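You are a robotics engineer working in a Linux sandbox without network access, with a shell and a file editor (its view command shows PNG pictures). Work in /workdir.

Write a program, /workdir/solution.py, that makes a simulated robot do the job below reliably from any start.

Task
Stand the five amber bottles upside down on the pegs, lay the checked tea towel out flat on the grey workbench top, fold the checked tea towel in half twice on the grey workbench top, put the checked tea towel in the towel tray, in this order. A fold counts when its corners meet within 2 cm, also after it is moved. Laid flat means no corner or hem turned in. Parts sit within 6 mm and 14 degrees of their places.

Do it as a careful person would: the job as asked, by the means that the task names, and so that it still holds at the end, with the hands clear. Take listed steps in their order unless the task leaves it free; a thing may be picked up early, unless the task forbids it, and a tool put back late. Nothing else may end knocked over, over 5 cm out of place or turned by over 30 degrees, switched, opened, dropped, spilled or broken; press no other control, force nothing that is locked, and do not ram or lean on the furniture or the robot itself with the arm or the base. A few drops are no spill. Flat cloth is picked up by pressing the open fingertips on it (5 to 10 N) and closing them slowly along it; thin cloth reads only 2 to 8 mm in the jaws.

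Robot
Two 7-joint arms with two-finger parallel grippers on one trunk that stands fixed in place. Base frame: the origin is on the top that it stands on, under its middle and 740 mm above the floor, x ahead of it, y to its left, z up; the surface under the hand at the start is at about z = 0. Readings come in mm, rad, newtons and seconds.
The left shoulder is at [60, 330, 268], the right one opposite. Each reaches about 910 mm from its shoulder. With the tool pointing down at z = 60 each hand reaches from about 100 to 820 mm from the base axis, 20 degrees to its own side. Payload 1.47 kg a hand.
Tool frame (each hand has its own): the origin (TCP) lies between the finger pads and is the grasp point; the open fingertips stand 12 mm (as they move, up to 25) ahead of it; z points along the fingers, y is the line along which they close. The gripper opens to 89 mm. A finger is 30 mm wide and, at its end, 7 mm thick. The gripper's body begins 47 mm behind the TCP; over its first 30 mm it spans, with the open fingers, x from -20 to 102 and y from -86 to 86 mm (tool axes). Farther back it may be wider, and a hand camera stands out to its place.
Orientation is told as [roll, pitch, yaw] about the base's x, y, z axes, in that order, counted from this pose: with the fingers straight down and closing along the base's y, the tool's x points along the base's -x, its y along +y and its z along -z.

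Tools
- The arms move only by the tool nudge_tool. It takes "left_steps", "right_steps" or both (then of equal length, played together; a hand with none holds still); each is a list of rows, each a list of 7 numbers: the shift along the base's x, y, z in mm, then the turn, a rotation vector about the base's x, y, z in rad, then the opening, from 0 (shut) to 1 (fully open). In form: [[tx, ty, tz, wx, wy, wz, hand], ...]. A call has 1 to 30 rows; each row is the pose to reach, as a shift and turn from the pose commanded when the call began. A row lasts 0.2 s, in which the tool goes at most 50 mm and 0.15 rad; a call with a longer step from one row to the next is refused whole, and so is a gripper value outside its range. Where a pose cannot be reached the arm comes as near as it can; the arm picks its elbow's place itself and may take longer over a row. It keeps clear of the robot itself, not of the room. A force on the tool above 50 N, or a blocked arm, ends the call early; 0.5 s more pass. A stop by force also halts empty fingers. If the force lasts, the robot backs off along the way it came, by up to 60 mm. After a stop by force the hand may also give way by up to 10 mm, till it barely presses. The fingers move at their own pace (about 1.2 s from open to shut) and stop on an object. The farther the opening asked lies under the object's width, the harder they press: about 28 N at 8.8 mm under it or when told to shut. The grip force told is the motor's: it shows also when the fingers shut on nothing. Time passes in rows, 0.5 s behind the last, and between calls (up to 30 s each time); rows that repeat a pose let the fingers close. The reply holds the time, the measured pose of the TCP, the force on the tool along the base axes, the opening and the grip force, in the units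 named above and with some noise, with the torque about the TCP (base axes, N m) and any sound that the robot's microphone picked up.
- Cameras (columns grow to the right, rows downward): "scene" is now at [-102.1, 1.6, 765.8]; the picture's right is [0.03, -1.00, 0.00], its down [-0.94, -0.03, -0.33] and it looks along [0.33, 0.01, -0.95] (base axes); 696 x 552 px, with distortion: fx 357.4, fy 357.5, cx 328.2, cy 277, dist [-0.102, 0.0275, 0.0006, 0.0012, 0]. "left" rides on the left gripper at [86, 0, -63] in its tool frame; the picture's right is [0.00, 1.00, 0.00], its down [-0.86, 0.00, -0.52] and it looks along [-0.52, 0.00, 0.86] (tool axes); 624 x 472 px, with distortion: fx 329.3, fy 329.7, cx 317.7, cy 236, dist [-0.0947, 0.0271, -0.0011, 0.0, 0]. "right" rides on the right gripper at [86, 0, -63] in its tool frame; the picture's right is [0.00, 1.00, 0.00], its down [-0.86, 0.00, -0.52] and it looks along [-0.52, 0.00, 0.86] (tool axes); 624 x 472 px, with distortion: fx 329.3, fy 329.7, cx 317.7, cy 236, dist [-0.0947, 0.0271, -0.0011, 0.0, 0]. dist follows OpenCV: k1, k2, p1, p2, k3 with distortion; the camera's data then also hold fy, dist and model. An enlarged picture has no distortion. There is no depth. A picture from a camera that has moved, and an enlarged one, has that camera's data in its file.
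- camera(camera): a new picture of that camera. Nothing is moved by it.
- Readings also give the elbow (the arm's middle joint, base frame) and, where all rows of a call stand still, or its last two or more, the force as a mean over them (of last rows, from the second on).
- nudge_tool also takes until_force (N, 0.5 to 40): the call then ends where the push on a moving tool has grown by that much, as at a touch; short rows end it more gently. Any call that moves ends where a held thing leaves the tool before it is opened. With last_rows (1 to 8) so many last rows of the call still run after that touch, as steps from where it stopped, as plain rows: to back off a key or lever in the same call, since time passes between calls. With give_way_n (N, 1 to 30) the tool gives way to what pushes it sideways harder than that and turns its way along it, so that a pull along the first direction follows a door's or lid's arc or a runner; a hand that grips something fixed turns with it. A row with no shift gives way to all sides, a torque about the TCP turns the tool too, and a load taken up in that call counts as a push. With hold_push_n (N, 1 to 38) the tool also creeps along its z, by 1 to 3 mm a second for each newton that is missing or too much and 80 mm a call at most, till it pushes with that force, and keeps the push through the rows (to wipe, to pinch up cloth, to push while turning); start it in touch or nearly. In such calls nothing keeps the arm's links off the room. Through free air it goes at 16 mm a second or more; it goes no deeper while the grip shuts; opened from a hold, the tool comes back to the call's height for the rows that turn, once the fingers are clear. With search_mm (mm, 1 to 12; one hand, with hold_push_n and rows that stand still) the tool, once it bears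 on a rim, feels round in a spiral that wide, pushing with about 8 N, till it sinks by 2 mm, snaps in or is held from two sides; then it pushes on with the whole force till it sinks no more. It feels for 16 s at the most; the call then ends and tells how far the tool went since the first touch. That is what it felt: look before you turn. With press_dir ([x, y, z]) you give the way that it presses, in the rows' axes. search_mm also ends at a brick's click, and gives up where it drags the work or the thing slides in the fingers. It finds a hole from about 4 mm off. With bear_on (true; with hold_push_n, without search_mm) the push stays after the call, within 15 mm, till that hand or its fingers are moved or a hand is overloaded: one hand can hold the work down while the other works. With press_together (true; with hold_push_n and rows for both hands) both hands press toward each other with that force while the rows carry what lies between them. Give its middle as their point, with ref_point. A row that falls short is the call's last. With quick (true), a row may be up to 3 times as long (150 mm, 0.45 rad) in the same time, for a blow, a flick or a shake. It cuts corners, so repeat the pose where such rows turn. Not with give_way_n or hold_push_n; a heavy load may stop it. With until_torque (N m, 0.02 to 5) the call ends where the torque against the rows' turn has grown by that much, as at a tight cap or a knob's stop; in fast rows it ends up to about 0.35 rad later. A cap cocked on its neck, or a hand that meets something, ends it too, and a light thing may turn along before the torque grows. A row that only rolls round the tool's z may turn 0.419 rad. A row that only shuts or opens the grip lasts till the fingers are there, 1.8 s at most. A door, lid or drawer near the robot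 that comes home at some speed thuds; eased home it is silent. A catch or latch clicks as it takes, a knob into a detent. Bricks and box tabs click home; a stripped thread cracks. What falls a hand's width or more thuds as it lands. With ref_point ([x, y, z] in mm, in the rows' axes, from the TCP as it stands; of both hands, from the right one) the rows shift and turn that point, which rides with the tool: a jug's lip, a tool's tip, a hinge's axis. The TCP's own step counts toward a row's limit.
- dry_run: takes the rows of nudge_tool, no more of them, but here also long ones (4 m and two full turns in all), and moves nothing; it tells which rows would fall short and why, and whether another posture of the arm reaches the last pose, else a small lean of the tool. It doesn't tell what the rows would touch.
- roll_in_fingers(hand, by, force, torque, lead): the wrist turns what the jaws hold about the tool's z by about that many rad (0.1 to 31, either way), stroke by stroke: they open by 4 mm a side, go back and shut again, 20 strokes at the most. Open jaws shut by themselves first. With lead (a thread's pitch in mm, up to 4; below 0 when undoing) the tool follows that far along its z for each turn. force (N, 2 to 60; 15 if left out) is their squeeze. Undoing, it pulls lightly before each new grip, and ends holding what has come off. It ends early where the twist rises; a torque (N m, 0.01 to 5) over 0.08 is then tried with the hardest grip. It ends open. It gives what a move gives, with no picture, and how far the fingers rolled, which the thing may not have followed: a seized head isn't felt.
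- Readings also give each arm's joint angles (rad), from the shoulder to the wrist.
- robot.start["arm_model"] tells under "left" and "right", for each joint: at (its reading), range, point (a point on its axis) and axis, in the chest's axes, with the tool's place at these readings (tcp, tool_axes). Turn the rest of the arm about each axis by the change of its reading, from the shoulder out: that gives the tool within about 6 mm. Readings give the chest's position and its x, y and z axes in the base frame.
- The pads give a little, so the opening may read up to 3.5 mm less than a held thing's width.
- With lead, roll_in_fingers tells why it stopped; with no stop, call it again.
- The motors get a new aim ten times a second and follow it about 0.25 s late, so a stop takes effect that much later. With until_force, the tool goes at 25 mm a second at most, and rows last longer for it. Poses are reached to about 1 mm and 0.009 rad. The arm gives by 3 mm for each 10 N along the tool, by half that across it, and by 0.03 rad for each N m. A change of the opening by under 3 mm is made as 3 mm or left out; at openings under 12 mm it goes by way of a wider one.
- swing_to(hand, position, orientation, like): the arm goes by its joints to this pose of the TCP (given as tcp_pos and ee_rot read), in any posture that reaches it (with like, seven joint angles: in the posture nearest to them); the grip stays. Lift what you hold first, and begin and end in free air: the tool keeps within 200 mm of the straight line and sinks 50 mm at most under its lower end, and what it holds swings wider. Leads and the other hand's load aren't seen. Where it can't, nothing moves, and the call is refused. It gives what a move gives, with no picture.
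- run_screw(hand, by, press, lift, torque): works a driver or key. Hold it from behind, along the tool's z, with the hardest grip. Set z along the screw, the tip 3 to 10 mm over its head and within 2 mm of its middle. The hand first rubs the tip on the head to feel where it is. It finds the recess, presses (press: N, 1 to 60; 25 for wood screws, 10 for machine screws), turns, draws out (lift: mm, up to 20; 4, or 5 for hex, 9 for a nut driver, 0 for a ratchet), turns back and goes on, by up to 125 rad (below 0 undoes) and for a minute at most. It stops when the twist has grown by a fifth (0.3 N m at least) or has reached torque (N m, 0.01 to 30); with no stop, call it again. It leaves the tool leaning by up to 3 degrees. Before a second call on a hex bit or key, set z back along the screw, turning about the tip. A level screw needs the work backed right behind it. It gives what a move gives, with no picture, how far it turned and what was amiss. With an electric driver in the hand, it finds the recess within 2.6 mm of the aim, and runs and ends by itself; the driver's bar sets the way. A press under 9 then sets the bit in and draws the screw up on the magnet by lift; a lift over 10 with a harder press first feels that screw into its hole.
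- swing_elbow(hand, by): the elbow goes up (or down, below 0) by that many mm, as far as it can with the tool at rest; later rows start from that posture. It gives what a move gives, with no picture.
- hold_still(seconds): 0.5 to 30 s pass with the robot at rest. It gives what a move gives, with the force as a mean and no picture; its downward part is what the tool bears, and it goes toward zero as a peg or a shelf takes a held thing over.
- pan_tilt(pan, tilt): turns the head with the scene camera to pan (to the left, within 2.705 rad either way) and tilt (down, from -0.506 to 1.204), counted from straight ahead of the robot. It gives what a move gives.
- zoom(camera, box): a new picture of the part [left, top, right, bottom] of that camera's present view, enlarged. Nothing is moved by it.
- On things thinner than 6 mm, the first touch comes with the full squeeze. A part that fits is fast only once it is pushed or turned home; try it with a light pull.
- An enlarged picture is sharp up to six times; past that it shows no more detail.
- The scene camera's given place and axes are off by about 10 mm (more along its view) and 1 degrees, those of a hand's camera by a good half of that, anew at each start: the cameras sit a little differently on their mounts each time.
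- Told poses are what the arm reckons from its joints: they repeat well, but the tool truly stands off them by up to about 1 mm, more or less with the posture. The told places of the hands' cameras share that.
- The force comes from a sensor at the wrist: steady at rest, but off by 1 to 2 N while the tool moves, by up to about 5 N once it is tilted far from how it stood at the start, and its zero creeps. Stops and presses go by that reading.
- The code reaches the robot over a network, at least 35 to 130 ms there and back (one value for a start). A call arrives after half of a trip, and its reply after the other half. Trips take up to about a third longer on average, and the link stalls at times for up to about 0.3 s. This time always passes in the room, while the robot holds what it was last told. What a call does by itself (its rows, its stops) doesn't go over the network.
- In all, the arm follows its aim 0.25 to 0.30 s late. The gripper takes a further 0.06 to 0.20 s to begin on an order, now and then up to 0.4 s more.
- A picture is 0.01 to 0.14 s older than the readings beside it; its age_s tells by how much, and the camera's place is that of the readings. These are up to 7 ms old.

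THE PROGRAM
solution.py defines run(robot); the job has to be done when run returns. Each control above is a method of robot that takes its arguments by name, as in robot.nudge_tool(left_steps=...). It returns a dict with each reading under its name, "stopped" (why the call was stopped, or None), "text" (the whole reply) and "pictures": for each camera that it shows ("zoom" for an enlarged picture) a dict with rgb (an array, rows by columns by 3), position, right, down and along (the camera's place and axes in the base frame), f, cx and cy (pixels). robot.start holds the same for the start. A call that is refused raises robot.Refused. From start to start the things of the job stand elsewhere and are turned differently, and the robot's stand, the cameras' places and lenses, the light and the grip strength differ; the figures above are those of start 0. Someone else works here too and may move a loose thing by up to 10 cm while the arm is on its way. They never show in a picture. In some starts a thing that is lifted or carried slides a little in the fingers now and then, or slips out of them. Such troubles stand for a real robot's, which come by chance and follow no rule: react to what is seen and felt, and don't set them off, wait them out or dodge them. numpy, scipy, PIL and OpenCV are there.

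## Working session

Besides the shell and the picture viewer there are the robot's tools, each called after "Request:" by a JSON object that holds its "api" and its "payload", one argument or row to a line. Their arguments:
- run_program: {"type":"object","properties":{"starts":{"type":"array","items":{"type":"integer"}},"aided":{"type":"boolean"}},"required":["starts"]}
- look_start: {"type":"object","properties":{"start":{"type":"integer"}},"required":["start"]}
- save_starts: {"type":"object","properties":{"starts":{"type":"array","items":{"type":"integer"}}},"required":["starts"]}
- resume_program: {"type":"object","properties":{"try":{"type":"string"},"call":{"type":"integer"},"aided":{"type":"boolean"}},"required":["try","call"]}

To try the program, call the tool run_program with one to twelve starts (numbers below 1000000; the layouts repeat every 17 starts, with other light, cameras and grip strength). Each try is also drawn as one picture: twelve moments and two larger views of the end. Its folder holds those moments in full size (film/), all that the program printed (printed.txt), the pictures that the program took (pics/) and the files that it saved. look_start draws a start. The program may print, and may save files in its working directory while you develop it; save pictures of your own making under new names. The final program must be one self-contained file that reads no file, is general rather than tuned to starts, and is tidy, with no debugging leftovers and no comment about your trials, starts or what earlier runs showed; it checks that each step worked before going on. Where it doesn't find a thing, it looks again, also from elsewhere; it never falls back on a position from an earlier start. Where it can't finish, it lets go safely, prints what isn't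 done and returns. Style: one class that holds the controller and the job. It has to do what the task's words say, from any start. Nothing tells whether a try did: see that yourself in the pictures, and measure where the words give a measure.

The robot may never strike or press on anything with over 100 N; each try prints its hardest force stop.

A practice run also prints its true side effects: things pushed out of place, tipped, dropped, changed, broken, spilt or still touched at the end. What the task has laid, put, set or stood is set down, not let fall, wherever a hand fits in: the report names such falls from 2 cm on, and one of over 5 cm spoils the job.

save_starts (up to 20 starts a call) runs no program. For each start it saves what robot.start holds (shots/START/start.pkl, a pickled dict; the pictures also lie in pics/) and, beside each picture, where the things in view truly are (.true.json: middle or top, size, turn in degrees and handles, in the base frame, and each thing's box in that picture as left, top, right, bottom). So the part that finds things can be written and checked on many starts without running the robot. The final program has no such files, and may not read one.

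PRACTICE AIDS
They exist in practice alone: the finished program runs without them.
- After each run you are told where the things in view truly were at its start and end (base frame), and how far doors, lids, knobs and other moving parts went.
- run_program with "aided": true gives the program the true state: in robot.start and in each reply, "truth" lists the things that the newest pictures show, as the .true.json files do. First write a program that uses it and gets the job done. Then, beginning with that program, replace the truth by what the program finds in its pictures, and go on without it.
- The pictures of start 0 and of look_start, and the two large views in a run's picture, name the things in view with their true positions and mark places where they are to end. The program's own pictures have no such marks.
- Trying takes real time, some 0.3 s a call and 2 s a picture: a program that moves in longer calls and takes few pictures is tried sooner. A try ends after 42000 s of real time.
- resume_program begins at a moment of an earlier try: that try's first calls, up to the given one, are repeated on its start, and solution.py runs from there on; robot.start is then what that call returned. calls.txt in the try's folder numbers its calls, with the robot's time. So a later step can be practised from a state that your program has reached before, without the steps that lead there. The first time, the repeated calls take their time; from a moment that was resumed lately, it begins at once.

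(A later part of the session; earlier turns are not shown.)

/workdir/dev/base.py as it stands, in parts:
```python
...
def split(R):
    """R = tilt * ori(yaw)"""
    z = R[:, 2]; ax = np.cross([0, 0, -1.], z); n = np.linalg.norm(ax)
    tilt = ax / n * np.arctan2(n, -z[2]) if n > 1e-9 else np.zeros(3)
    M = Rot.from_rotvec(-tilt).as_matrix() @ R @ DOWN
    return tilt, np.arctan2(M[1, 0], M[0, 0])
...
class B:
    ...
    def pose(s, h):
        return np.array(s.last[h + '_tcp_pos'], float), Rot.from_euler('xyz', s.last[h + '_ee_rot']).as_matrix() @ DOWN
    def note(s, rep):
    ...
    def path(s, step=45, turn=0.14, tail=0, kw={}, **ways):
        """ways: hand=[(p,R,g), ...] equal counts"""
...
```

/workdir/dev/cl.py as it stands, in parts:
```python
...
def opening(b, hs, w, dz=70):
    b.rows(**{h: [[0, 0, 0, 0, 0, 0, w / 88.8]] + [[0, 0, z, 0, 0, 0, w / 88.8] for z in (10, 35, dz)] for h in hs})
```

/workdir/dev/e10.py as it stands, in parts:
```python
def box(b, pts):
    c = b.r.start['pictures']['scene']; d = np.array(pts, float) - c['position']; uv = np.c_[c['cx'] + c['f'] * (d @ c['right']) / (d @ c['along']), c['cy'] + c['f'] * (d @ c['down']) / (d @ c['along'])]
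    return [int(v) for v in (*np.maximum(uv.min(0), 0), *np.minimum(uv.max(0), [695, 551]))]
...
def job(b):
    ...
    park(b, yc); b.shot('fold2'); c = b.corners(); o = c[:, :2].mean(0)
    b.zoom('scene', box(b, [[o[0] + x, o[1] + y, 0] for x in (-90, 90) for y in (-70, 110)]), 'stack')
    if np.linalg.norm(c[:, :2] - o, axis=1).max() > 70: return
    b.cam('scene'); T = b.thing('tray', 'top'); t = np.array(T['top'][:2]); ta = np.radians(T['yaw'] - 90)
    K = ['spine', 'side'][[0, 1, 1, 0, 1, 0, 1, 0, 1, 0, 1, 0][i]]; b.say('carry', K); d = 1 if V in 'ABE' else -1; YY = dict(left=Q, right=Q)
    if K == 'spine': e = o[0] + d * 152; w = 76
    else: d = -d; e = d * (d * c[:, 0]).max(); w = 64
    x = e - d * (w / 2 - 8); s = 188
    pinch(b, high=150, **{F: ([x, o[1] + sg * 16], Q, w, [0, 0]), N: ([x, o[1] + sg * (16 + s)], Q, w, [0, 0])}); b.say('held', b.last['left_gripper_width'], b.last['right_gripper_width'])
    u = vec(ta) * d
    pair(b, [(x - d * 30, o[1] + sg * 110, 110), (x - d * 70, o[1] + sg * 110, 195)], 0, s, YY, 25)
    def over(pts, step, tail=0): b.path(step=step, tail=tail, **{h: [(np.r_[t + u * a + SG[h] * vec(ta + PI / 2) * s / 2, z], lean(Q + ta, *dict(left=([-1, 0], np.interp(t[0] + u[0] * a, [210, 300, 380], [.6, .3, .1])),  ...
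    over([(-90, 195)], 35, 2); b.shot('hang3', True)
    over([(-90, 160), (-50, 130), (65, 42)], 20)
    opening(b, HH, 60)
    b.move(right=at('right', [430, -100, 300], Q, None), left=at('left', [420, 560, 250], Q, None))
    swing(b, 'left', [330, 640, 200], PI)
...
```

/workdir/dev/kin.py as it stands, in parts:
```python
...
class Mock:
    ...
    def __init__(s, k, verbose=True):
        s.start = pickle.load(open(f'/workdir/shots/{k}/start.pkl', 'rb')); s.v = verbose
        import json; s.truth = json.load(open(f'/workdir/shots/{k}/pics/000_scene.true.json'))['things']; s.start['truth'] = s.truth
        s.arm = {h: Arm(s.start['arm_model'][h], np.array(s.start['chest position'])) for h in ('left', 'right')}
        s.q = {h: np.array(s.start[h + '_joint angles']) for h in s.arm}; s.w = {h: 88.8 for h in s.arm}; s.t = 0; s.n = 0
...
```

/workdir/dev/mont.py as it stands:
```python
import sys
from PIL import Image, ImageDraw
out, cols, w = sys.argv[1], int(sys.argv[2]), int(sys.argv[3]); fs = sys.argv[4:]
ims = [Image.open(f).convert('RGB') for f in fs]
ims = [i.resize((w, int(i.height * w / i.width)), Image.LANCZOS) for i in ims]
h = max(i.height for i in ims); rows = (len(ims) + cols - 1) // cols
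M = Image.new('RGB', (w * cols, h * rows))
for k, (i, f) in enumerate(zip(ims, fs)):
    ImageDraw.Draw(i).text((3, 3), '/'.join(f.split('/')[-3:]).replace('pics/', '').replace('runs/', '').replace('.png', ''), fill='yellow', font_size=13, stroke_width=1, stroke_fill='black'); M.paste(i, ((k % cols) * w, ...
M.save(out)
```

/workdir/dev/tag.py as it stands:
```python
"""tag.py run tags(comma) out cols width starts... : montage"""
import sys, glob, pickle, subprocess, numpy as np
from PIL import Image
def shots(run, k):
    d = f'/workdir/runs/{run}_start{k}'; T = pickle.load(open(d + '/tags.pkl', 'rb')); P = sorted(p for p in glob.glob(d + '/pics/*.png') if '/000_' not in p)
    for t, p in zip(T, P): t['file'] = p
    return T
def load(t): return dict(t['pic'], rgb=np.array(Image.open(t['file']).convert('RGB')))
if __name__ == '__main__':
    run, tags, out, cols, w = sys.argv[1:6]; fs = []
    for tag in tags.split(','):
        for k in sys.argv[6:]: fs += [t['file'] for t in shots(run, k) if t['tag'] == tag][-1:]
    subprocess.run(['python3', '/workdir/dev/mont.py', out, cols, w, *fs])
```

View /tmp/m1.png

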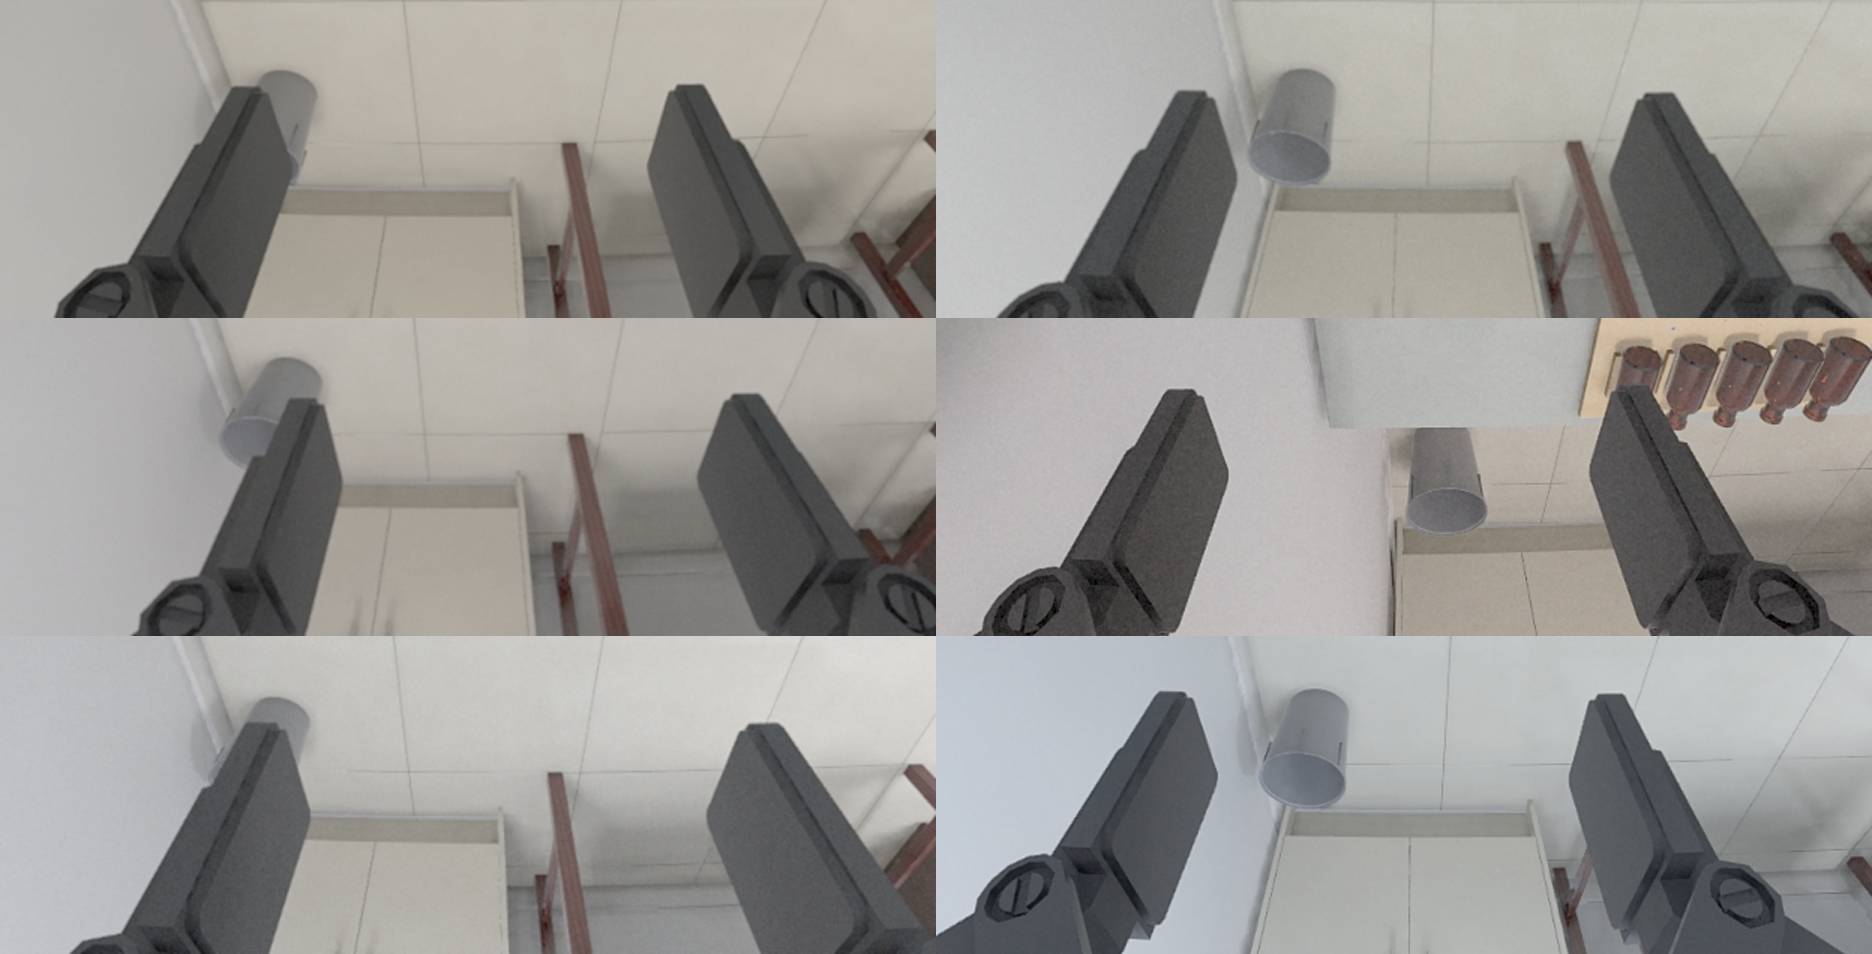

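```bash
cd /workdir; cat > /tmp/f1.py <<'E'
import sys,pickle,numpy as np,cv2
sys.path.insert(0,'/workdir/dev')
from tag import *
from scipy.spatial.transform import Rotation as Rot
from scipy.optimize import least_squares
from scipy.ndimage import map_coordinates
DOWN=np.diag([-1.,1,-1])
def project(c,P,pos=None,A=None):
    q=(P-pos)@A; x=q[...,0]/q[...,2]; y=q[...,1]/q[...,2]; k1,k2,p1,p2,k3=c.get('dist',[0]*5); r=x*x+y*y; g=1+r*(k1+r*(k2+r*k3))
    return np.stack([c['cx']+c['f']*(x*g+2*p1*x*y+p2*(r+2*x*x)), c['cy']+c.get('fy',c['f'])*(y*g+p1*(r+2*y*y)+2*p2*x*y)],-1)
def signed(m):
    m=m.astype(np.uint8); return np.where(m>0,.5-cv2.distanceTransform(m,cv2.DIST_L2,0),cv2.distanceTransform(1-m,cv2.DIST_L2,0)-.5)
def sample(sd,uv): return map_coordinates(sd,[uv[...,1],uv[...,0]],order=1,mode='nearest')
def edges(m,w=88.8):
    xa,xb,zp,y1,y2,zf,xf=m; y=w/2
    E=[((xa-4,y,zp),(xb+4,y,zp),8),((xb,y,zp-4),(xb,y,zp-30),12),((xf,y+y1,zf-2),(xf,y+y1,zf-11),6),((xf,y+y2,zf-19),(xf,y+y2,zf-32),8),((xf,y+3,zf),(xf,y+y1-1.5,zf),3)]
    P=np.vstack([np.linspace(a,b,n) for a,b,n in E]); return np.vstack([P,P*[1,-1,1]])
def dark(rgb):
    g=cv2.GaussianBlur(rgb.max(2).astype(np.float32),(0,0),.7)
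    lo=cv2.erode(g,np.ones((7,7))); hi=cv2.dilate(g,np.ones((7,7)))
    return g<np.clip((lo+hi)/2,55,115)
def prep(c,rep,h):
    R=Rot.from_euler('xyz',rep[h+'_ee_rot']).as_matrix()@DOWN
    A=R.T@np.array([c['right'],c['down'],c['along']]).T; pos=R.T@(np.array(c['position'])-rep[h+'_tcp_pos'])
    return dict(c=c,A=A,pos=pos,sd=signed(dark(c['rgb'])),w=rep[h+'_gripper_width'])
def res(d,x,m): return sample(d['sd'],project(d['c'],edges(m),d['pos']+x[:3],Rot.from_rotvec(x[3:]).as_matrix()@d['A']))
def fit1(d,m,x0=None):
    if x0 is None:
        G=np.stack(np.meshgrid(*[np.arange(-21,22,2.)]*3),-1).reshape(-1,1,3)
        x0=np.r_[G[np.minimum(np.abs(sample(d['sd'],project(d['c'],edges(m)[None],d['pos']+G,d['A']))),8).sum(1).argmin(),0],0,0,0]
    for fs in (3,.7):
        r=least_squares(lambda x:np.r_[res(d,x,m),x[:3]/15,x[3:]/.02],x0,loss='cauchy',f_scale=fs,x_scale=[1,1,1,.01,.01,.01],diff_step=None); x0=r.x
    return r.x,np.median(np.abs(res(d,r.x,m)))
if __name__=='__main__':
    D=[]
    for k in range(17):
        s=pickle.load(open(f'shots/{k}/start.pkl','rb'))
        for h in ('left','right'): D.append(prep(s['pictures'][h],s,h))
    m=np.array([15,-15,12,7,9,12,15.])
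    X=[None]*len(D)
    for it in range(12):
        F=[fit1(d,m,x) for d,x in zip(D,X)]; X=[f[0] for f in F]
        def allres(u):
            mm=m.copy(); mm[[2,3,4,5,6]]+=u[:5]; mm[0]+=u[5]; mm[1]-=u[5]
            return np.concatenate([res(d,x,mm) for d,x in zip(D,X)]+[u*.3])
        u=least_squares(allres,np.zeros(6),loss='cauchy',f_scale=.7).x; m[[2,3,4,5,6]]+=u[:5]; m[0]+=u[5]; m[1]-=u[5]
        print(m.round(2),np.median([f[1] for f in F]).round(2),np.mean(X,0).round(3),np.std(X,0).round(3))
    print(np.round([f[1] for f in F],2)); pickle.dump((m,X),open('/tmp/fm.pkl','wb'))
    ims=[]
    for d,x in list(zip(D,X))[:6]:
        im=cv2.resize((255*(d['c']['rgb']/255)**.55).astype(np.uint8),None,fx=1.5,fy=1.5)
        for u,v in project(d['c'],edges(m),d['pos']+x[:3],Rot.from_rotvec(x[3:]).as_matrix()@d['A']): cv2.circle(im,(int(u*1.5+.75),int(v*1.5+.75)),1,(255,255,0),-1)
        ims.append(im[390:])
    Image.fromarray(np.vstack([np.hstack(ims[i:i+2]) for i in (0,2,4)])).save('/tmp/m1.png')
    for k in (13,12):
        for t in shots('013',k):
            if t['tag'].startswith('hand'): d=prep(load(t),t['rep'],'right'); print(k,d['pos'].round(1),d['A'][:,2].round(4),*[np.round(v,3) for v in fit1(d,m)], t['pic']['along'])
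E
time python3 /tmp/f1.py
```

```text
[ 14.88 -14.88  12.04   7.64   9.08  12.16  14.66] 0.51 [ 0.559 -2.818  4.35  -0.005 -0.016 -0.008] [3.987 8.416 8.638 0.02  0.02  0.025]
[ 14.78 -14.78  12.05   7.72   9.04  12.16  14.63] 0.33 [ 5.590e-01 -2.365e+00  4.147e+00 -3.000e-03 -1.400e-02 -5.000e-03] [3.94  7.56  8.586 0.022 0.019 0.032]
[ 14.7  -14.7   12.03   7.76   8.98  12.15  14.64] 0.3 [ 6.920e-01 -1.931e+00  3.840e+00 -0.000e+00 -1.200e-02 -1.000e-03] [3.552 6.297 8.097 0.019 0.016 0.028]
[ 14.67 -14.67  12.02   7.74   8.91  12.09  14.7 ] 0.28 [ 0.659 -1.806  3.585  0.    -0.01  -0.   ] [3.428 5.737 7.796 0.018 0.014 0.027]
[ 14.65 -14.65  12.01   7.75   8.89  12.09  14.71] 0.29 [ 0.621 -1.762  3.451  0.    -0.009 -0.   ] [3.422 5.603 7.752 0.019 0.014 0.029]
[ 14.64 -14.64  12.     7.76   8.89  12.09  14.71] 0.31 [ 0.494 -1.79   3.297  0.    -0.007 -0.   ] [3.425 5.704 7.769 0.019 0.015 0.029]
[ 14.64 -14.64  12.     7.76   8.88  12.09  14.7 ] 0.29 [ 4.750e-01 -1.704e+00  3.264e+00  1.000e-03 -7.000e-03  0.000e+00] [3.446 5.754 7.81  0.019 0.014 0.029]
[ 14.64 -14.64  12.     7.76   8.88  12.09  14.7 ] 0.28 [ 5.070e-01 -1.721e+00  3.315e+00  1.000e-03 -7.000e-03  0.000e+00] [3.424 5.769 7.844 0.019 0.015 0.028]
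[ 14.64 -14.64  12.     7.76   8.88  12.09  14.7 ] 0.29 [ 5.240e-01 -1.697e+00  3.295e+00  1.000e-03 -7.000e-03  0.000e+00] [3.429 5.635 7.782 0.018 0.014 0.028]
[ 14.64 -14.64  12.     7.77   8.88  12.09  14.7 ] 0.28 [ 5.030e-01 -1.679e+00  3.233e+00  1.000e-03 -6.000e-03  1.000e-03] [3.405 5.522 7.736 0.018 0.014 0.028]
[ 14.64 -14.64  12.     7.77   8.87  12.08  14.7 ] 0.28 [ 5.070e-01 -1.653e+00  3.185e+00  1.000e-03 -6.000e-03  1.000e-03] [3.38  5.235 7.693 0.018 0.014 0.028]
[ 14.64 -14.64  12.     7.77   8.87  12.08  14.7 ] 0.28 [ 5.620e-01 -1.522e+00  3.148e+00  2.000e-03 -6.000e-03  2.000e-03] [3.304 4.794 7.612 0.017 0.015 0.029]
[0.21 0.21 0.49 0.14 0.31 0.28 0.35 0.22 0.31 0.25 0.33 0.34 0.21 0.28
 0.28 0.36 0.34 0.28 0.61 0.29 0.24 0.23 0.34 0.28 0.28 0.61 0.19 0.3
 0.28 0.27 0.26 0.21 0.34 0.58]
13 [ 86.1   0.4 -63.6] [-0.5169 -0.001   0.856 ] [ 1.295e+00 -3.111e+00 -5.745e+00  1.000e-02  5.000e-03  2.100e-02] 0.299 [-0.1371  0.5111 -0.8485]
13 [ 85.6  -0.2 -63.6] [-0.5153 -0.0021  0.857 ] [ 1.181 -2.923 -6.557  0.007  0.012  0.017] 0.31 [-5.136e-01 -4.000e-04 -8.580e-01]
13 [ 86.4  -0.6 -63.5] [-0.517   0.0011  0.856 ] [ 1.017e+00 -2.918e+00 -5.658e+00  1.000e-02  4.000e-03  1.600e-02] 0.302 [-0.0393 -0.5079 -0.8605]
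12 [ 86.9  -0.6 -63.5] [-5.178e-01 -1.000e-04  8.555e-01] [ 3.4300e+00  2.9810e+00  1.0607e+01 -8.0000e-03  1.8000e-02  3.0000e-03] 0.33 [ 0.0895  0.5083 -0.8565]
12 [ 86.4   0.9 -63.3] [-0.5176 -0.0014  0.8556] [-1.7646e+01  1.3696e+01  2.1116e+01 -1.3000e-02 -1.1000e-02 -3.0000e-02] 0.518 [-0.5159 -0.0064 -0.8566]
12 [ 85.6   0.2 -63.8] [-5.171e-01  8.000e-04  8.561e-01] [-17.229   5.588 -21.14   -0.081  -0.032  -0.044] 0.718 [ 0.0946 -0.511  -0.8545]
real	0m30.067s
user	0m36.341s
sys	0m0.902s
```

View /tmp/m1.png

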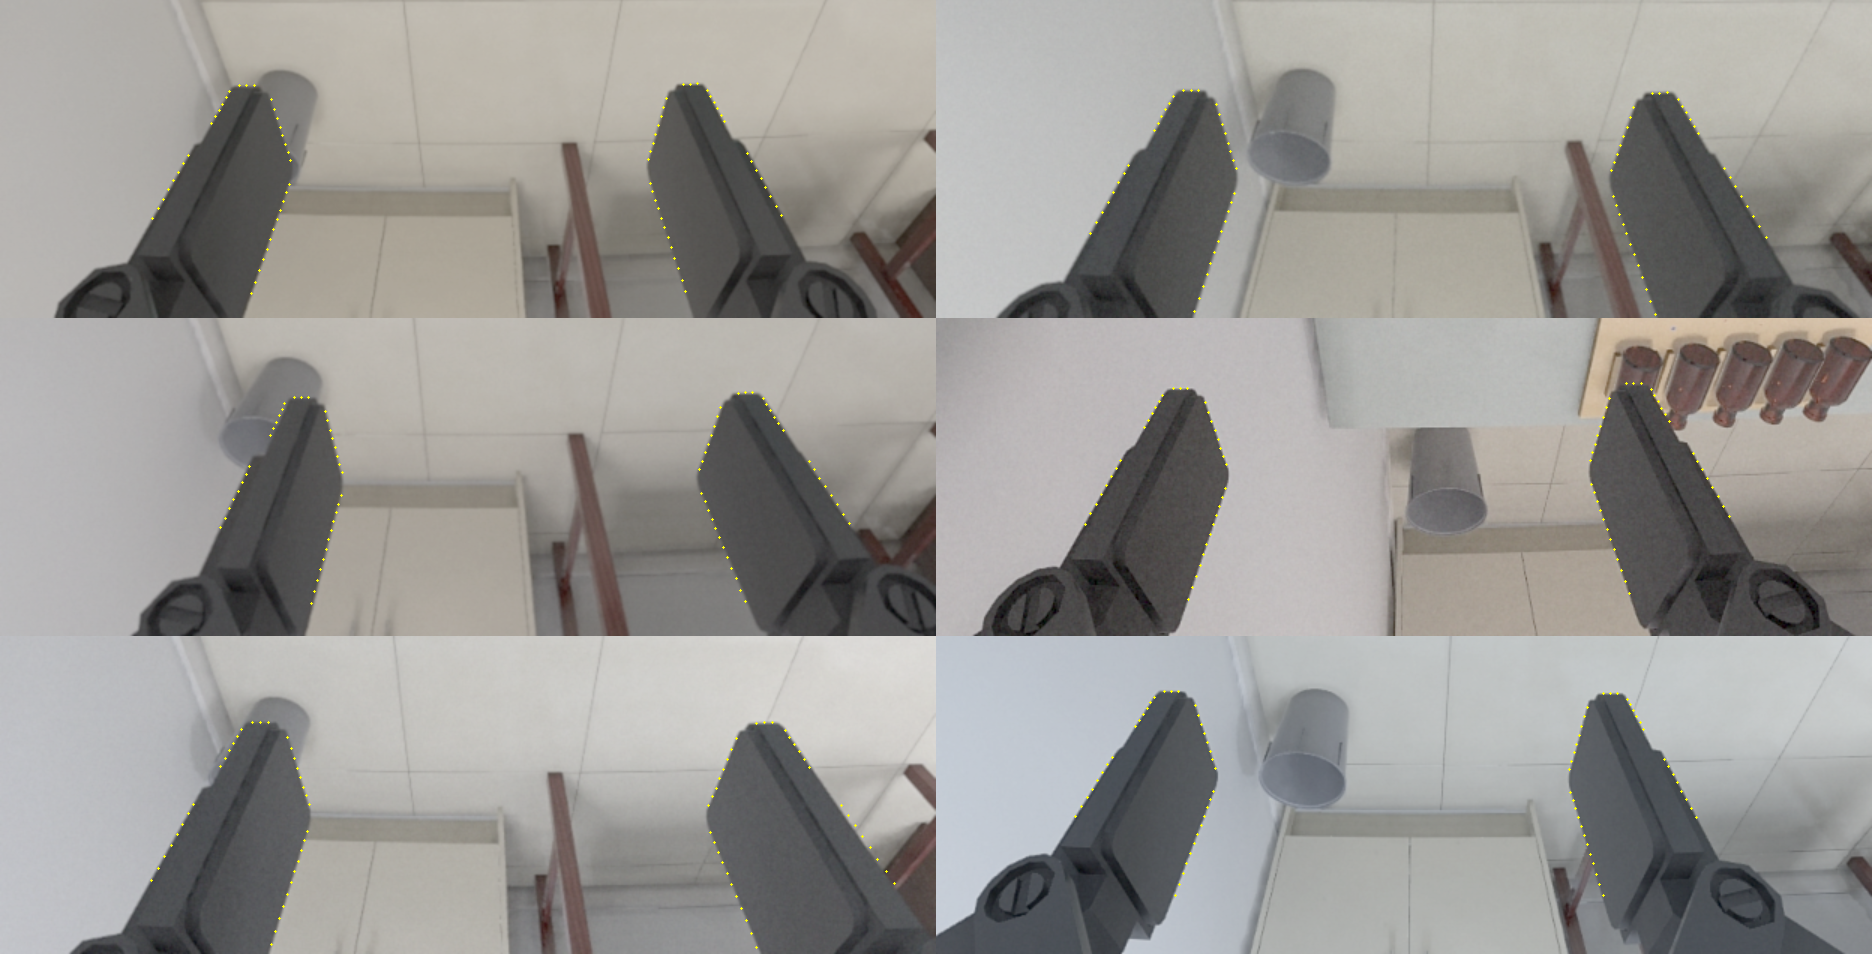

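```bash
cd /workdir; python3 - <<'E'
import sys; sys.path.insert(0,'dev')
from tag import *
import cv2
T={t['tag']:t for t in shots('013',13)}
a=load(T['hand1'])['rgb']; b=load(T['hand3'])['rgb']; z=load(T['bottles'])['rgb']; print(z.shape, T['bottles']['pic'])
f=lambda im,s:cv2.resize((255*(im/255)**.7).astype(np.uint8),None,fx=s,fy=s,interpolation=cv2.INTER_CUBIC)
A=f(a[30:180,50:250],4); B=f(b[25:175,210:410],4); C=f(b[220:330,180:380],4); D=f(a[80:190,250:450],4)
Image.fromarray(np.vstack([np.hstack([A,B]),np.hstack([C,D])])).save('/tmp/m1.png')
E
```

```text
(549, 696, 3) {'position': array([-91.4,   5.1, 773.8]), 'right': array([ 0.0745, -0.9972,  0.    ]), 'down': array([-0.8945, -0.0668, -0.442 ]), 'along': array([ 0.4408,  0.0329, -0.897 ]), 'f': 983.9, 'cx': -117.3, 'cy': 300.2, 'age_s': 0.124}
```

View /tmp/m1.png

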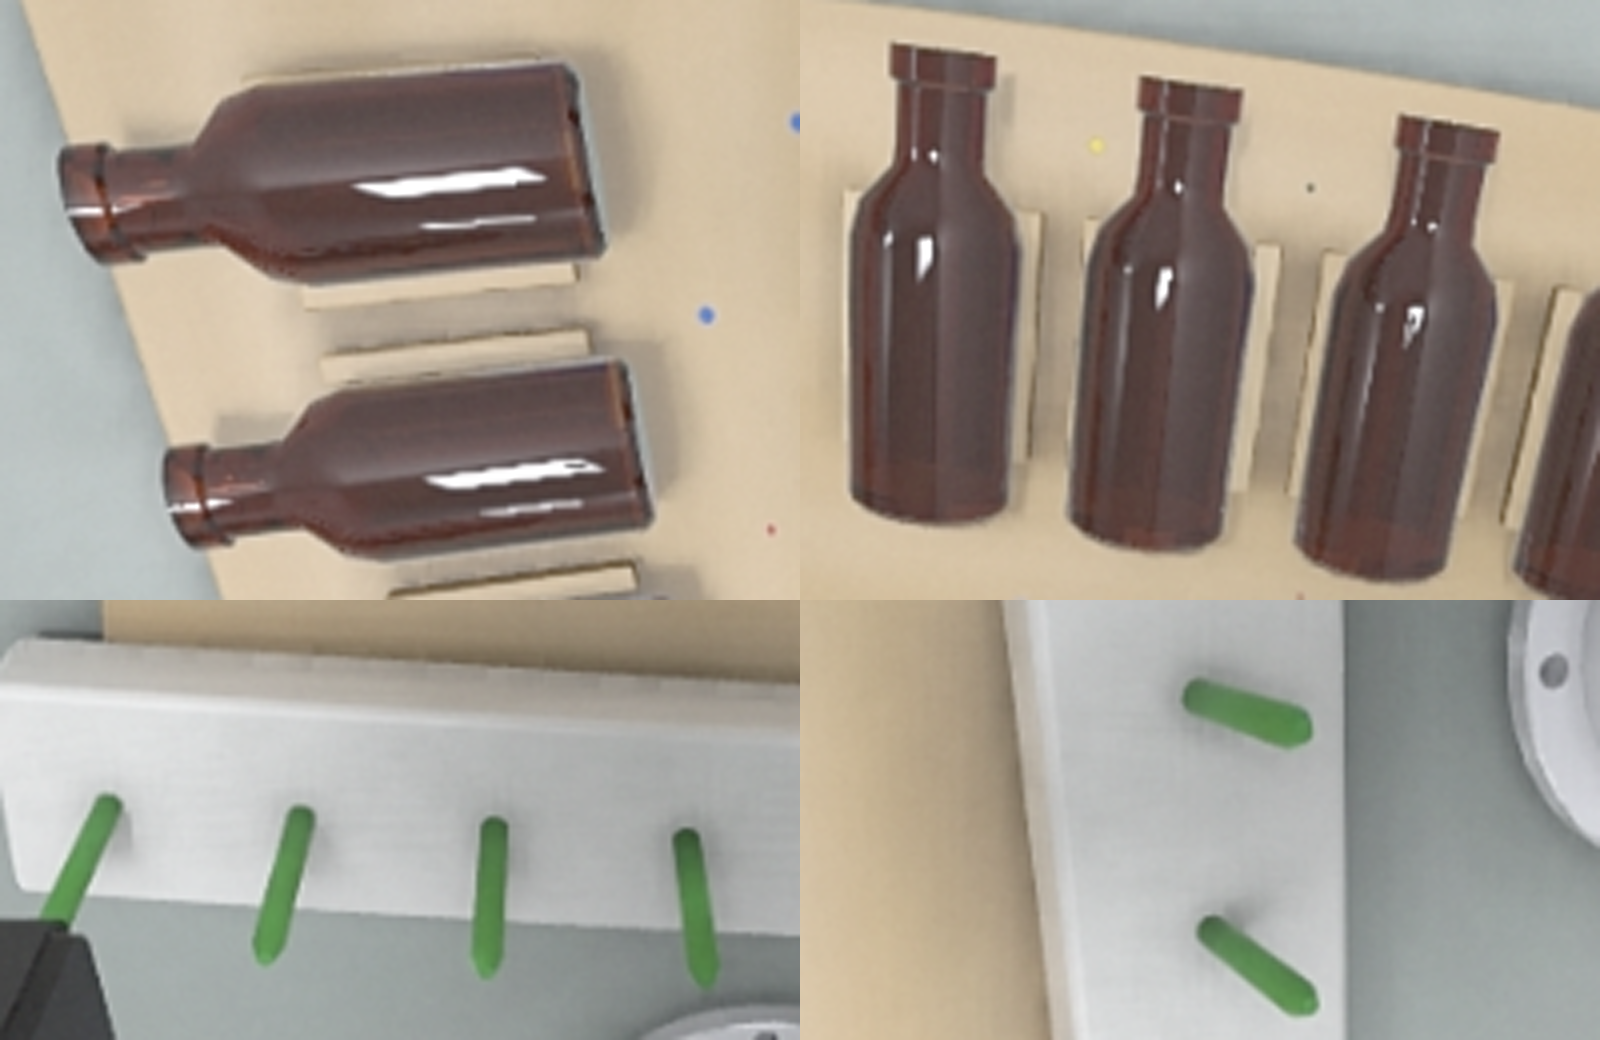

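```bash
mkdir -p /workdir/src; cd /workdir; cat > src/a_geo.py <<'E'
"""Stands five bottles on the pegs of a draining rack, then spreads, folds and stows a checked tea towel.

Lengths are in mm, angles in rad, and places in the robot's base frame.
"""
import cv2
import numpy as np
from scipy import ndimage
from scipy.optimize import least_squares
from scipy.spatial.transform import Rotation

PI = np.pi
UP = np.array([0.0, 0.0, 1.0])
HANDS = ("left", "right")
SIDE = {"left": 1, "right": -1}
OTHER = {"left": "right", "right": "left"}
BASE = {"left": np.array([60.0, 330.0]), "right": np.array([60.0, -330.0])}
DOWN = np.diag([-1.0, 1.0, -1.0])
OPEN = 88.8

BOTTLE_LENGTH, BOTTLE_RADIUS, LIP_RADIUS, NECK_RADIUS = 92.0, 18.0, 10.4, 8.6
PEG_LENGTH, PEG_RADIUS, PEG_PITCH = 60.0, 3.5, 50.0


# ---------------------------------------------------------------- geometry

def unit(v):
    v = np.asarray(v, float)
    return v / np.maximum(np.linalg.norm(v, axis=-1, keepdims=True), 1e-9)


def norm(v):
    return np.linalg.norm(v, axis=-1)


def heading(v):
    return np.arctan2(v[1], v[0])


def toward(angle):
    return np.array([np.cos(angle), np.sin(angle)])


def wrap(angle):
    return (angle + PI) % (2 * PI) - PI


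def turn(vector):
    return Rotation.from_rotvec(vector).as_matrix()


def turn_vector(matrix):
    return Rotation.from_matrix(matrix).as_rotvec()


def tool_axes(yaw, lean=(0.0, 0.0)):
    """Fingers down, turned by yaw, then leaning so that they point along lean by its length."""
    return turn([lean[1], -lean[0], 0.0]) @ turn(UP * yaw) @ DOWN


def yaw_and_lean(axes):
    lean = unit(axes[:2, 2]) * np.arccos(np.clip(-axes[2, 2], -1, 1))
    return heading(-(tool_axes(0.0, lean) @ DOWN).T @ axes[:, 0]), lean


def finger_lead(width):
    """How far the fingertips stand ahead of the tool's centre at this opening."""
    return float(np.interp(width, [0, 40, 55, 70, 80, 89], [25, 24.5, 22.5, 19.3, 16, 12]))


def robust_fit(errors, guess, steps, widths=(3.0, 0.8)):
    """Least squares that gives less and less weight to outliers; steps are the unknowns' typical sizes."""
    guess, steps = np.asarray(guess, float), np.asarray(steps, float)
    x = np.full(len(guess), 100.0)
    for width in widths:
        x = least_squares(lambda x: errors(guess + (x - 100) * steps), x, loss="cauchy", f_scale=width,
                          diff_step=2e-3, max_nfev=30).x
    return guess + (x - 100) * steps


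# ---------------------------------------------------------------- pictures

def corrected(view, error):
    """The view with its camera shifted and turned on its mount."""
    mount = view["mount"]
    return dict(view, place=view["place"] + mount @ error[:3], axes=turn(mount @ error[3:]) @ view["axes"])


def project(view, points):
    q = (np.asarray(points, float) - view["place"]) @ view["axes"]
    x, y = [np.clip(q[..., i] / np.maximum(q[..., 2], 1.0), -2, 2) for i in (0, 1)]
    k1, k2, p1, p2, k3 = view["dist"]
    r = x * x + y * y
    gain = 1 + r * (k1 + r * (k2 + r * k3))
    return np.stack([x * gain + 2 * p1 * x * y + p2 * (r + 2 * x * x),
                     y * gain + 2 * p2 * x * y + p1 * (r + 2 * y * y)], -1) * view["focus"] + view["centre"]


def rays(view, pixels):
    flat = ((np.asarray(pixels, float) - view["centre"]) / view["focus"]).reshape(-1, 1, 2)
    xy = cv2.undistortPoints(flat, np.eye(3), view["dist"]).reshape(np.shape(pixels))
    return unit(np.concatenate([xy, np.ones_like(xy[..., :1])], -1) @ view["axes"].T)


def on_plane(view, pixels, z):
    ray = rays(view, pixels)
    return view["place"] + ray * (z - view["place"][2]) / np.minimum(ray[..., 2:], -0.02)


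def in_picture(view, pixels, margin=0):
    return ((pixels >= margin) & (pixels <= np.array(view["rgb"].shape[1::-1]) - 1 - margin)).all(-1)


def sample(image, pixels):
    return ndimage.map_coordinates(image, [pixels[..., 1], pixels[..., 0]], order=1, mode="nearest")


def signed_distance(mask):
    """Pixels to the mask's outline, negative inside."""
    mask = mask.astype(np.uint8)
    inside, outside = [cv2.distanceTransform(m, cv2.DIST_L2, 0) for m in (mask, 1 - mask)]
    return np.clip(np.where(mask > 0, 0.5 - inside, outside - 0.5), -200, 200)


def disc(radius):
    return cv2.getStructuringElement(cv2.MORPH_ELLIPSE, (2 * int(radius) + 1,) * 2)


def morph(mask, operation, radius):
    return cv2.morphologyEx(mask.astype(np.uint8), operation, disc(radius)) > 0


def blobs(mask, least):
    """The pixels (column, row) of each connected part with at least so many, the largest first."""
    count, labels, stats, _ = cv2.connectedComponentsWithStats(mask.astype(np.uint8))
    order = [i for i in 1 + np.argsort(-stats[1:count, 4]) if stats[i, 4] >= least]
    return [np.argwhere(labels == i)[:, ::-1].astype(float) for i in order]


def channels(rgb, blur=0.8):
    return cv2.split(cv2.GaussianBlur(rgb.astype(np.float32), (0, 0), blur) + 1.0)


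def dark_mask(rgb):
    """Dark things, with their edges half way between them and what lies behind."""
    light = np.maximum.reduce(channels(rgb, 0.7))
    return light < np.clip((cv2.erode(light, disc(3)) + cv2.dilate(light, disc(3))) / 2, 62, 112)


def peg_mask(rgb):
    r, g, b = channels(rgb, 0.7)
    green = (g - np.maximum(r, b)) / g
    return green > np.maximum(0.45 * cv2.dilate(green, disc(3)), 0.14)


def bottle_mask(rgb):
    r, g, b = channels(rgb, 1.2)
    dark = dark_mask(rgb)
    amber = dark & (r > 1.18 * g) & (r > 1.18 * b) & (r > g + 7)
    return ndimage.binary_fill_holes(dark & morph(amber, cv2.MORPH_DILATE, 4))


def finger_outline():
    """Points on the edges of the open fingers that the hand camera sees against the room, in tool axes."""
    y = OPEN / 2
    edges = [((10.6, y, 12), (-10.6, y, 12), 8), ((-14.6, y, 8), (-14.6, y, -12), 8),
             ((14.7, y + 7.8, 10), (14.7, y + 7.8, 1), 5), ((14.7, y + 8.9, -7), (14.7, y + 8.9, -16), 5),
             ((14.7, y + 3, 12.1), (14.7, y + 6, 12.1), 4)]
    points = np.vstack([np.linspace(*edge) for edge in edges])
    return np.vstack([points, points * [1, -1, 1]])


def lathe_outline(eye, foot, axis, sides, ends):
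    """Outline of a turned shape seen from eye; sides and ends are pairs of (distance along the axis, radius)."""
    along, radius = np.array(list(sides) + list(ends), float).T[:, :, None]
    middle = foot + along * axis
    across = unit(np.cross(axis, middle - eye))
    points = [middle[:-2] + sign * radius[:-2] * across[:-2] for sign in (1, -1)]
    for i, way in ((-2, -1), (-1, 1)):
        bulge = np.cross(axis, across[i]) * way * np.sign((middle[i] - eye) @ axis)
        points.append([middle[i] + radius[i] * (np.cos(a) * bulge + np.sin(a) * across[i]) for a in (-0.7, -0.35, 0, 0.35, 0.7)])
    return np.vstack(points)


def bottle_outline(eye, foot, axis):
    sides = [(s, BOTTLE_RADIUS) for s in (5, 15, 25, 35, 45, 53)] + [(s, NECK_RADIUS) for s in (75, 81)]
    return lathe_outline(eye, foot, axis, sides + [(89, LIP_RADIUS)], [(0.5, BOTTLE_RADIUS - 1), (BOTTLE_LENGTH, LIP_RADIUS)])


def peg_outline(eye, tip, axis):
    sides = [(s - PEG_LENGTH, PEG_RADIUS) for s in (5, 15, 25, 35, 45, 52)]
    return lathe_outline(eye, tip, axis, sides, [(-PEG_LENGTH, PEG_RADIUS), (-0.5, 1.2)])


def rack_frame(rack):
    """The five peg tips and the rack's axes (x along the row, z along the pegs) for (middle tip, yaw, lean)."""
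    axes = turn([rack[5], -rack[4], 0.0]) @ turn(UP * rack[3])
    return rack[:3] + np.arange(-2, 3)[:, None] * PEG_PITCH * axes[:, 0], axes
E
cat > /tmp/f2.py <<'E'
import sys,pickle,time; sys.path.insert(0,'/workdir/dev'); from tag import *
exec(open('/workdir/src/a_geo.py').read())
np.set_printoptions(suppress=True,linewidth=200)
def mkview(p,rep,cam):
    R=np.eye(3) if cam=='scene' else Rotation.from_euler('xyz',rep[cam+'_ee_rot']).as_matrix()@DOWN
    return dict(rgb=p['rgb'],place=np.array(p['position'],float),axes=np.array([p['right'],p['down'],p['along']],float).T,focus=np.array([p['f'],p.get('fy',p['f'])]),centre=np.array([p['cx'],p['cy']]),dist=np.array(p.get('dist',[0]*5),float),mount=R,tcp=None if cam=='scene' else np.array(rep[cam+'_tcp_pos']))
ST=[1,1,1,.004,.004,.004]
if __name__=='__main__':
  ims=[]
  for k in (13,9,5,3,2,7,12,0,1,8,11,14):
    t0=time.time()
    T=[t for t in shots('013',k)]; V=[mkview(load(t),t['rep'],'right') for t in T if t['tag'].startswith('hand')]
    sdf=signed_distance(dark_mask(np.maximum.reduce([v['rgb'] for v in V])))
    F=finger_outline(); v=V[1]; FW=v['tcp']+F@v['mount'].T
    G=np.stack(np.meshgrid(*[np.arange(-18,19,1.5)]*3),-1).reshape(-1,1,3)
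    c=np.minimum(np.abs(sample(sdf,project(v,FW-G@v['mount'].T))),8).sum(1); e0=np.r_[G[c.argmin(),0],0,0,0]
    fres=lambda e:np.r_[sample(sdf,project(corrected(v,e),FW)),e[:3]/5,e[3:]/.004]
    e1=robust_fit(fres,e0,ST)
    M=[peg_mask(v['rgb']) for v in V]; SD=[signed_distance(m) for m in M]
    B=[np.array([on_plane(corrected(v,e1),b.mean(0),65) for b in blobs(m,40)]) for v,m in zip(V,M)]
    b=min(B,key=lambda b:abs(len(b)-5)); u=np.linalg.svd(b-b.mean(0))[2][0]
    r0=np.r_[b.mean(0)[:2],94,heading(u),0,0]
    def res(x):
        global PEG_LENGTH,PEG_RADIUS,PEG_PITCH
        PEG_LENGTH,PEG_RADIUS,PEG_PITCH=x[12:]
        tips,A=rack_frame(x[6:12]); out=[fres(x[:6])]
        for v,sd in zip(V,SD):
            v=corrected(v,x[:6]); uv=project(v,np.vstack([peg_outline(v['place'],t,A[:,2]) for t in tips])); out.append(sample(sd,uv)*in_picture(v,uv))
        return np.concatenate(out)
    x=robust_fit(res,np.r_[e1,r0,60,3.5,50],ST+[1,1,1,.01,.01,.01,1,.3,.3],(10,3,.8))
    tr=[t for t in T[0]['truth'] if 'rack' in t['name']][0]; tips,A=rack_frame(x[6:12])
    print(k,[len(b) for b in B],'e1',e1.round(3),'e',x[:6].round(3),'dims',x[12:].round(1),'med',np.median(np.abs(res(x))).round(2),'err',(tips[2]-A[:,2]*42.5-tr['centre']).round(1),np.degrees(norm(x[10:12])).round(1),tr['tilt'],round(time.time()-t0,1))
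    pickle.dump(x,open(f'/tmp/cal{k}.pkl','wb'))
    if k in (13,1,12):
        for v in V:
            v=corrected(v,x[:6]); im=v['rgb'].copy(); bm=bottle_mask(im); im[bm^morph(bm,cv2.MORPH_ERODE,1)]=(0,255,255)
            for u,w in project(v,np.vstack([peg_outline(v['place'],t,A[:,2]) for t in tips]+[v['tcp']+F@v['mount'].T])).round().astype(int): cv2.circle(im,(int(u),int(w)),0,(255,0,255),-1)
            ims.append(im)
  Image.fromarray(np.vstack([np.hstack(ims[i:i+3]) for i in (0,3,6)])).save('/tmp/m1.png')
E
python3 /tmp/f2.py
```

```text
13 [5, 5, 5] e1 [ 2.038 -2.795 -5.417  0.009  0.     0.017] e [ 1.739 -3.674 -5.877  0.002  0.005  0.013] dims [55.9  3.6 52.2] med 0.3 err [-0.1  0.7 -1.3] 0.1 0 1.9
9 [5, 5, 5] e1 [-3.49   1.854  9.583  0.004 -0.003  0.003] e [-3.889  1.614  8.711  0.     0.006  0.002] dims [56.2  3.6 51.9] med 0.27 err [0.5 0.4 0.6] 0.1 0 2.1
5 [5, 5, 5] e1 [ 5.958  0.566  3.526  0.003  0.    -0.002] e [ 6.166  0.898  3.784  0.002 -0.003  0.   ] dims [55.2  3.5 52. ] med 0.29 err [ 0.5 -0.5 -1.3] 0.5 0 2.4
3 [5, 4, 5] e1 [-0.152  2.041  1.009  0.007 -0.001 -0.001] e [-0.174  2.302  1.01   0.005 -0.001  0.002] dims [54.9  3.1 51.6] med 0.35 err [ 1.  -0.7  0.1] 0.2 0 1.2
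2 [5, 5, 5] e1 [ 2.429  5.153 -6.046 -0.001 -0.001 -0.001] e [ 2.427  6.006 -6.001  0.003 -0.001  0.003] dims [55.7  3.3 52.3] med 0.22 err [-1.5  0.1 -3.3] 0.2 0 1.4
7 [4, 5, 5] e1 [ 1.782 -3.284 -1.313  0.007  0.     0.001] e [ 1.69  -3.136 -1.542  0.005  0.003  0.003] dims [55.9  3.2 52. ] med 0.32 err [ 0.1  0.8 -1.8] 0.4 0 1.8
12 [5, 5, 5] e1 [ 4.923  1.822 11.977 -0.008  0.     0.005] e [ 5.146  1.291 12.405 -0.013 -0.004  0.002] dims [56.3  3.4 52.2] med 0.27 err [-0.3 -0.9 -1.2] 0.1 0 3.5
0 [5, 5, 4] e1 [ 2.901 -0.563  3.08   0.01  -0.     0.001] e [ 2.562 -0.675  2.584  0.006  0.006  0.002] dims [55.7  3.5 51.9] med 0.32 err [0.6 2.2 0. ] 0.4 0 1.3
1 [5, 5, 5] e1 [ 1.981  2.058 -2.063 -0.005 -0.002  0.009] e [ 1.588  5.778 -2.213  0.01   0.002  0.032] dims [49.7 -0.  51.2] med 0.6 err [ 0.3  3.8 -6. ] 8.4 12 2.7
8 [5, 5, 5] e1 [-2.708 -0.574 -2.221  0.001 -0.008  0.005] e [-3.024 -2.133 -2.571 -0.01  -0.004 -0.002] dims [56.   3.6 52.2] med 0.28 err [-0.8 -0.7 -0.2] 10.7 11 2.4
11 [5, 5, 4] e1 [-3.093  4.299 -2.554 -0.002 -0.004  0.013] e [-2.572  4.495 -1.999 -0.002 -0.012  0.015] dims [56.1  3.5 51.8] med 0.28 err [1.8 1.1 0.8] 0.1 0 3.0
14 [5, 5, 4] e1 [ 0.054  4.712  6.09  -0.002  0.     0.   ] e [ 0.184  4.19   6.037 -0.008 -0.001 -0.002] dims [56.4  3.5 52.3] med 0.29 err [-1.2  1.5 -2.1] 0.4 0 1.2
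```

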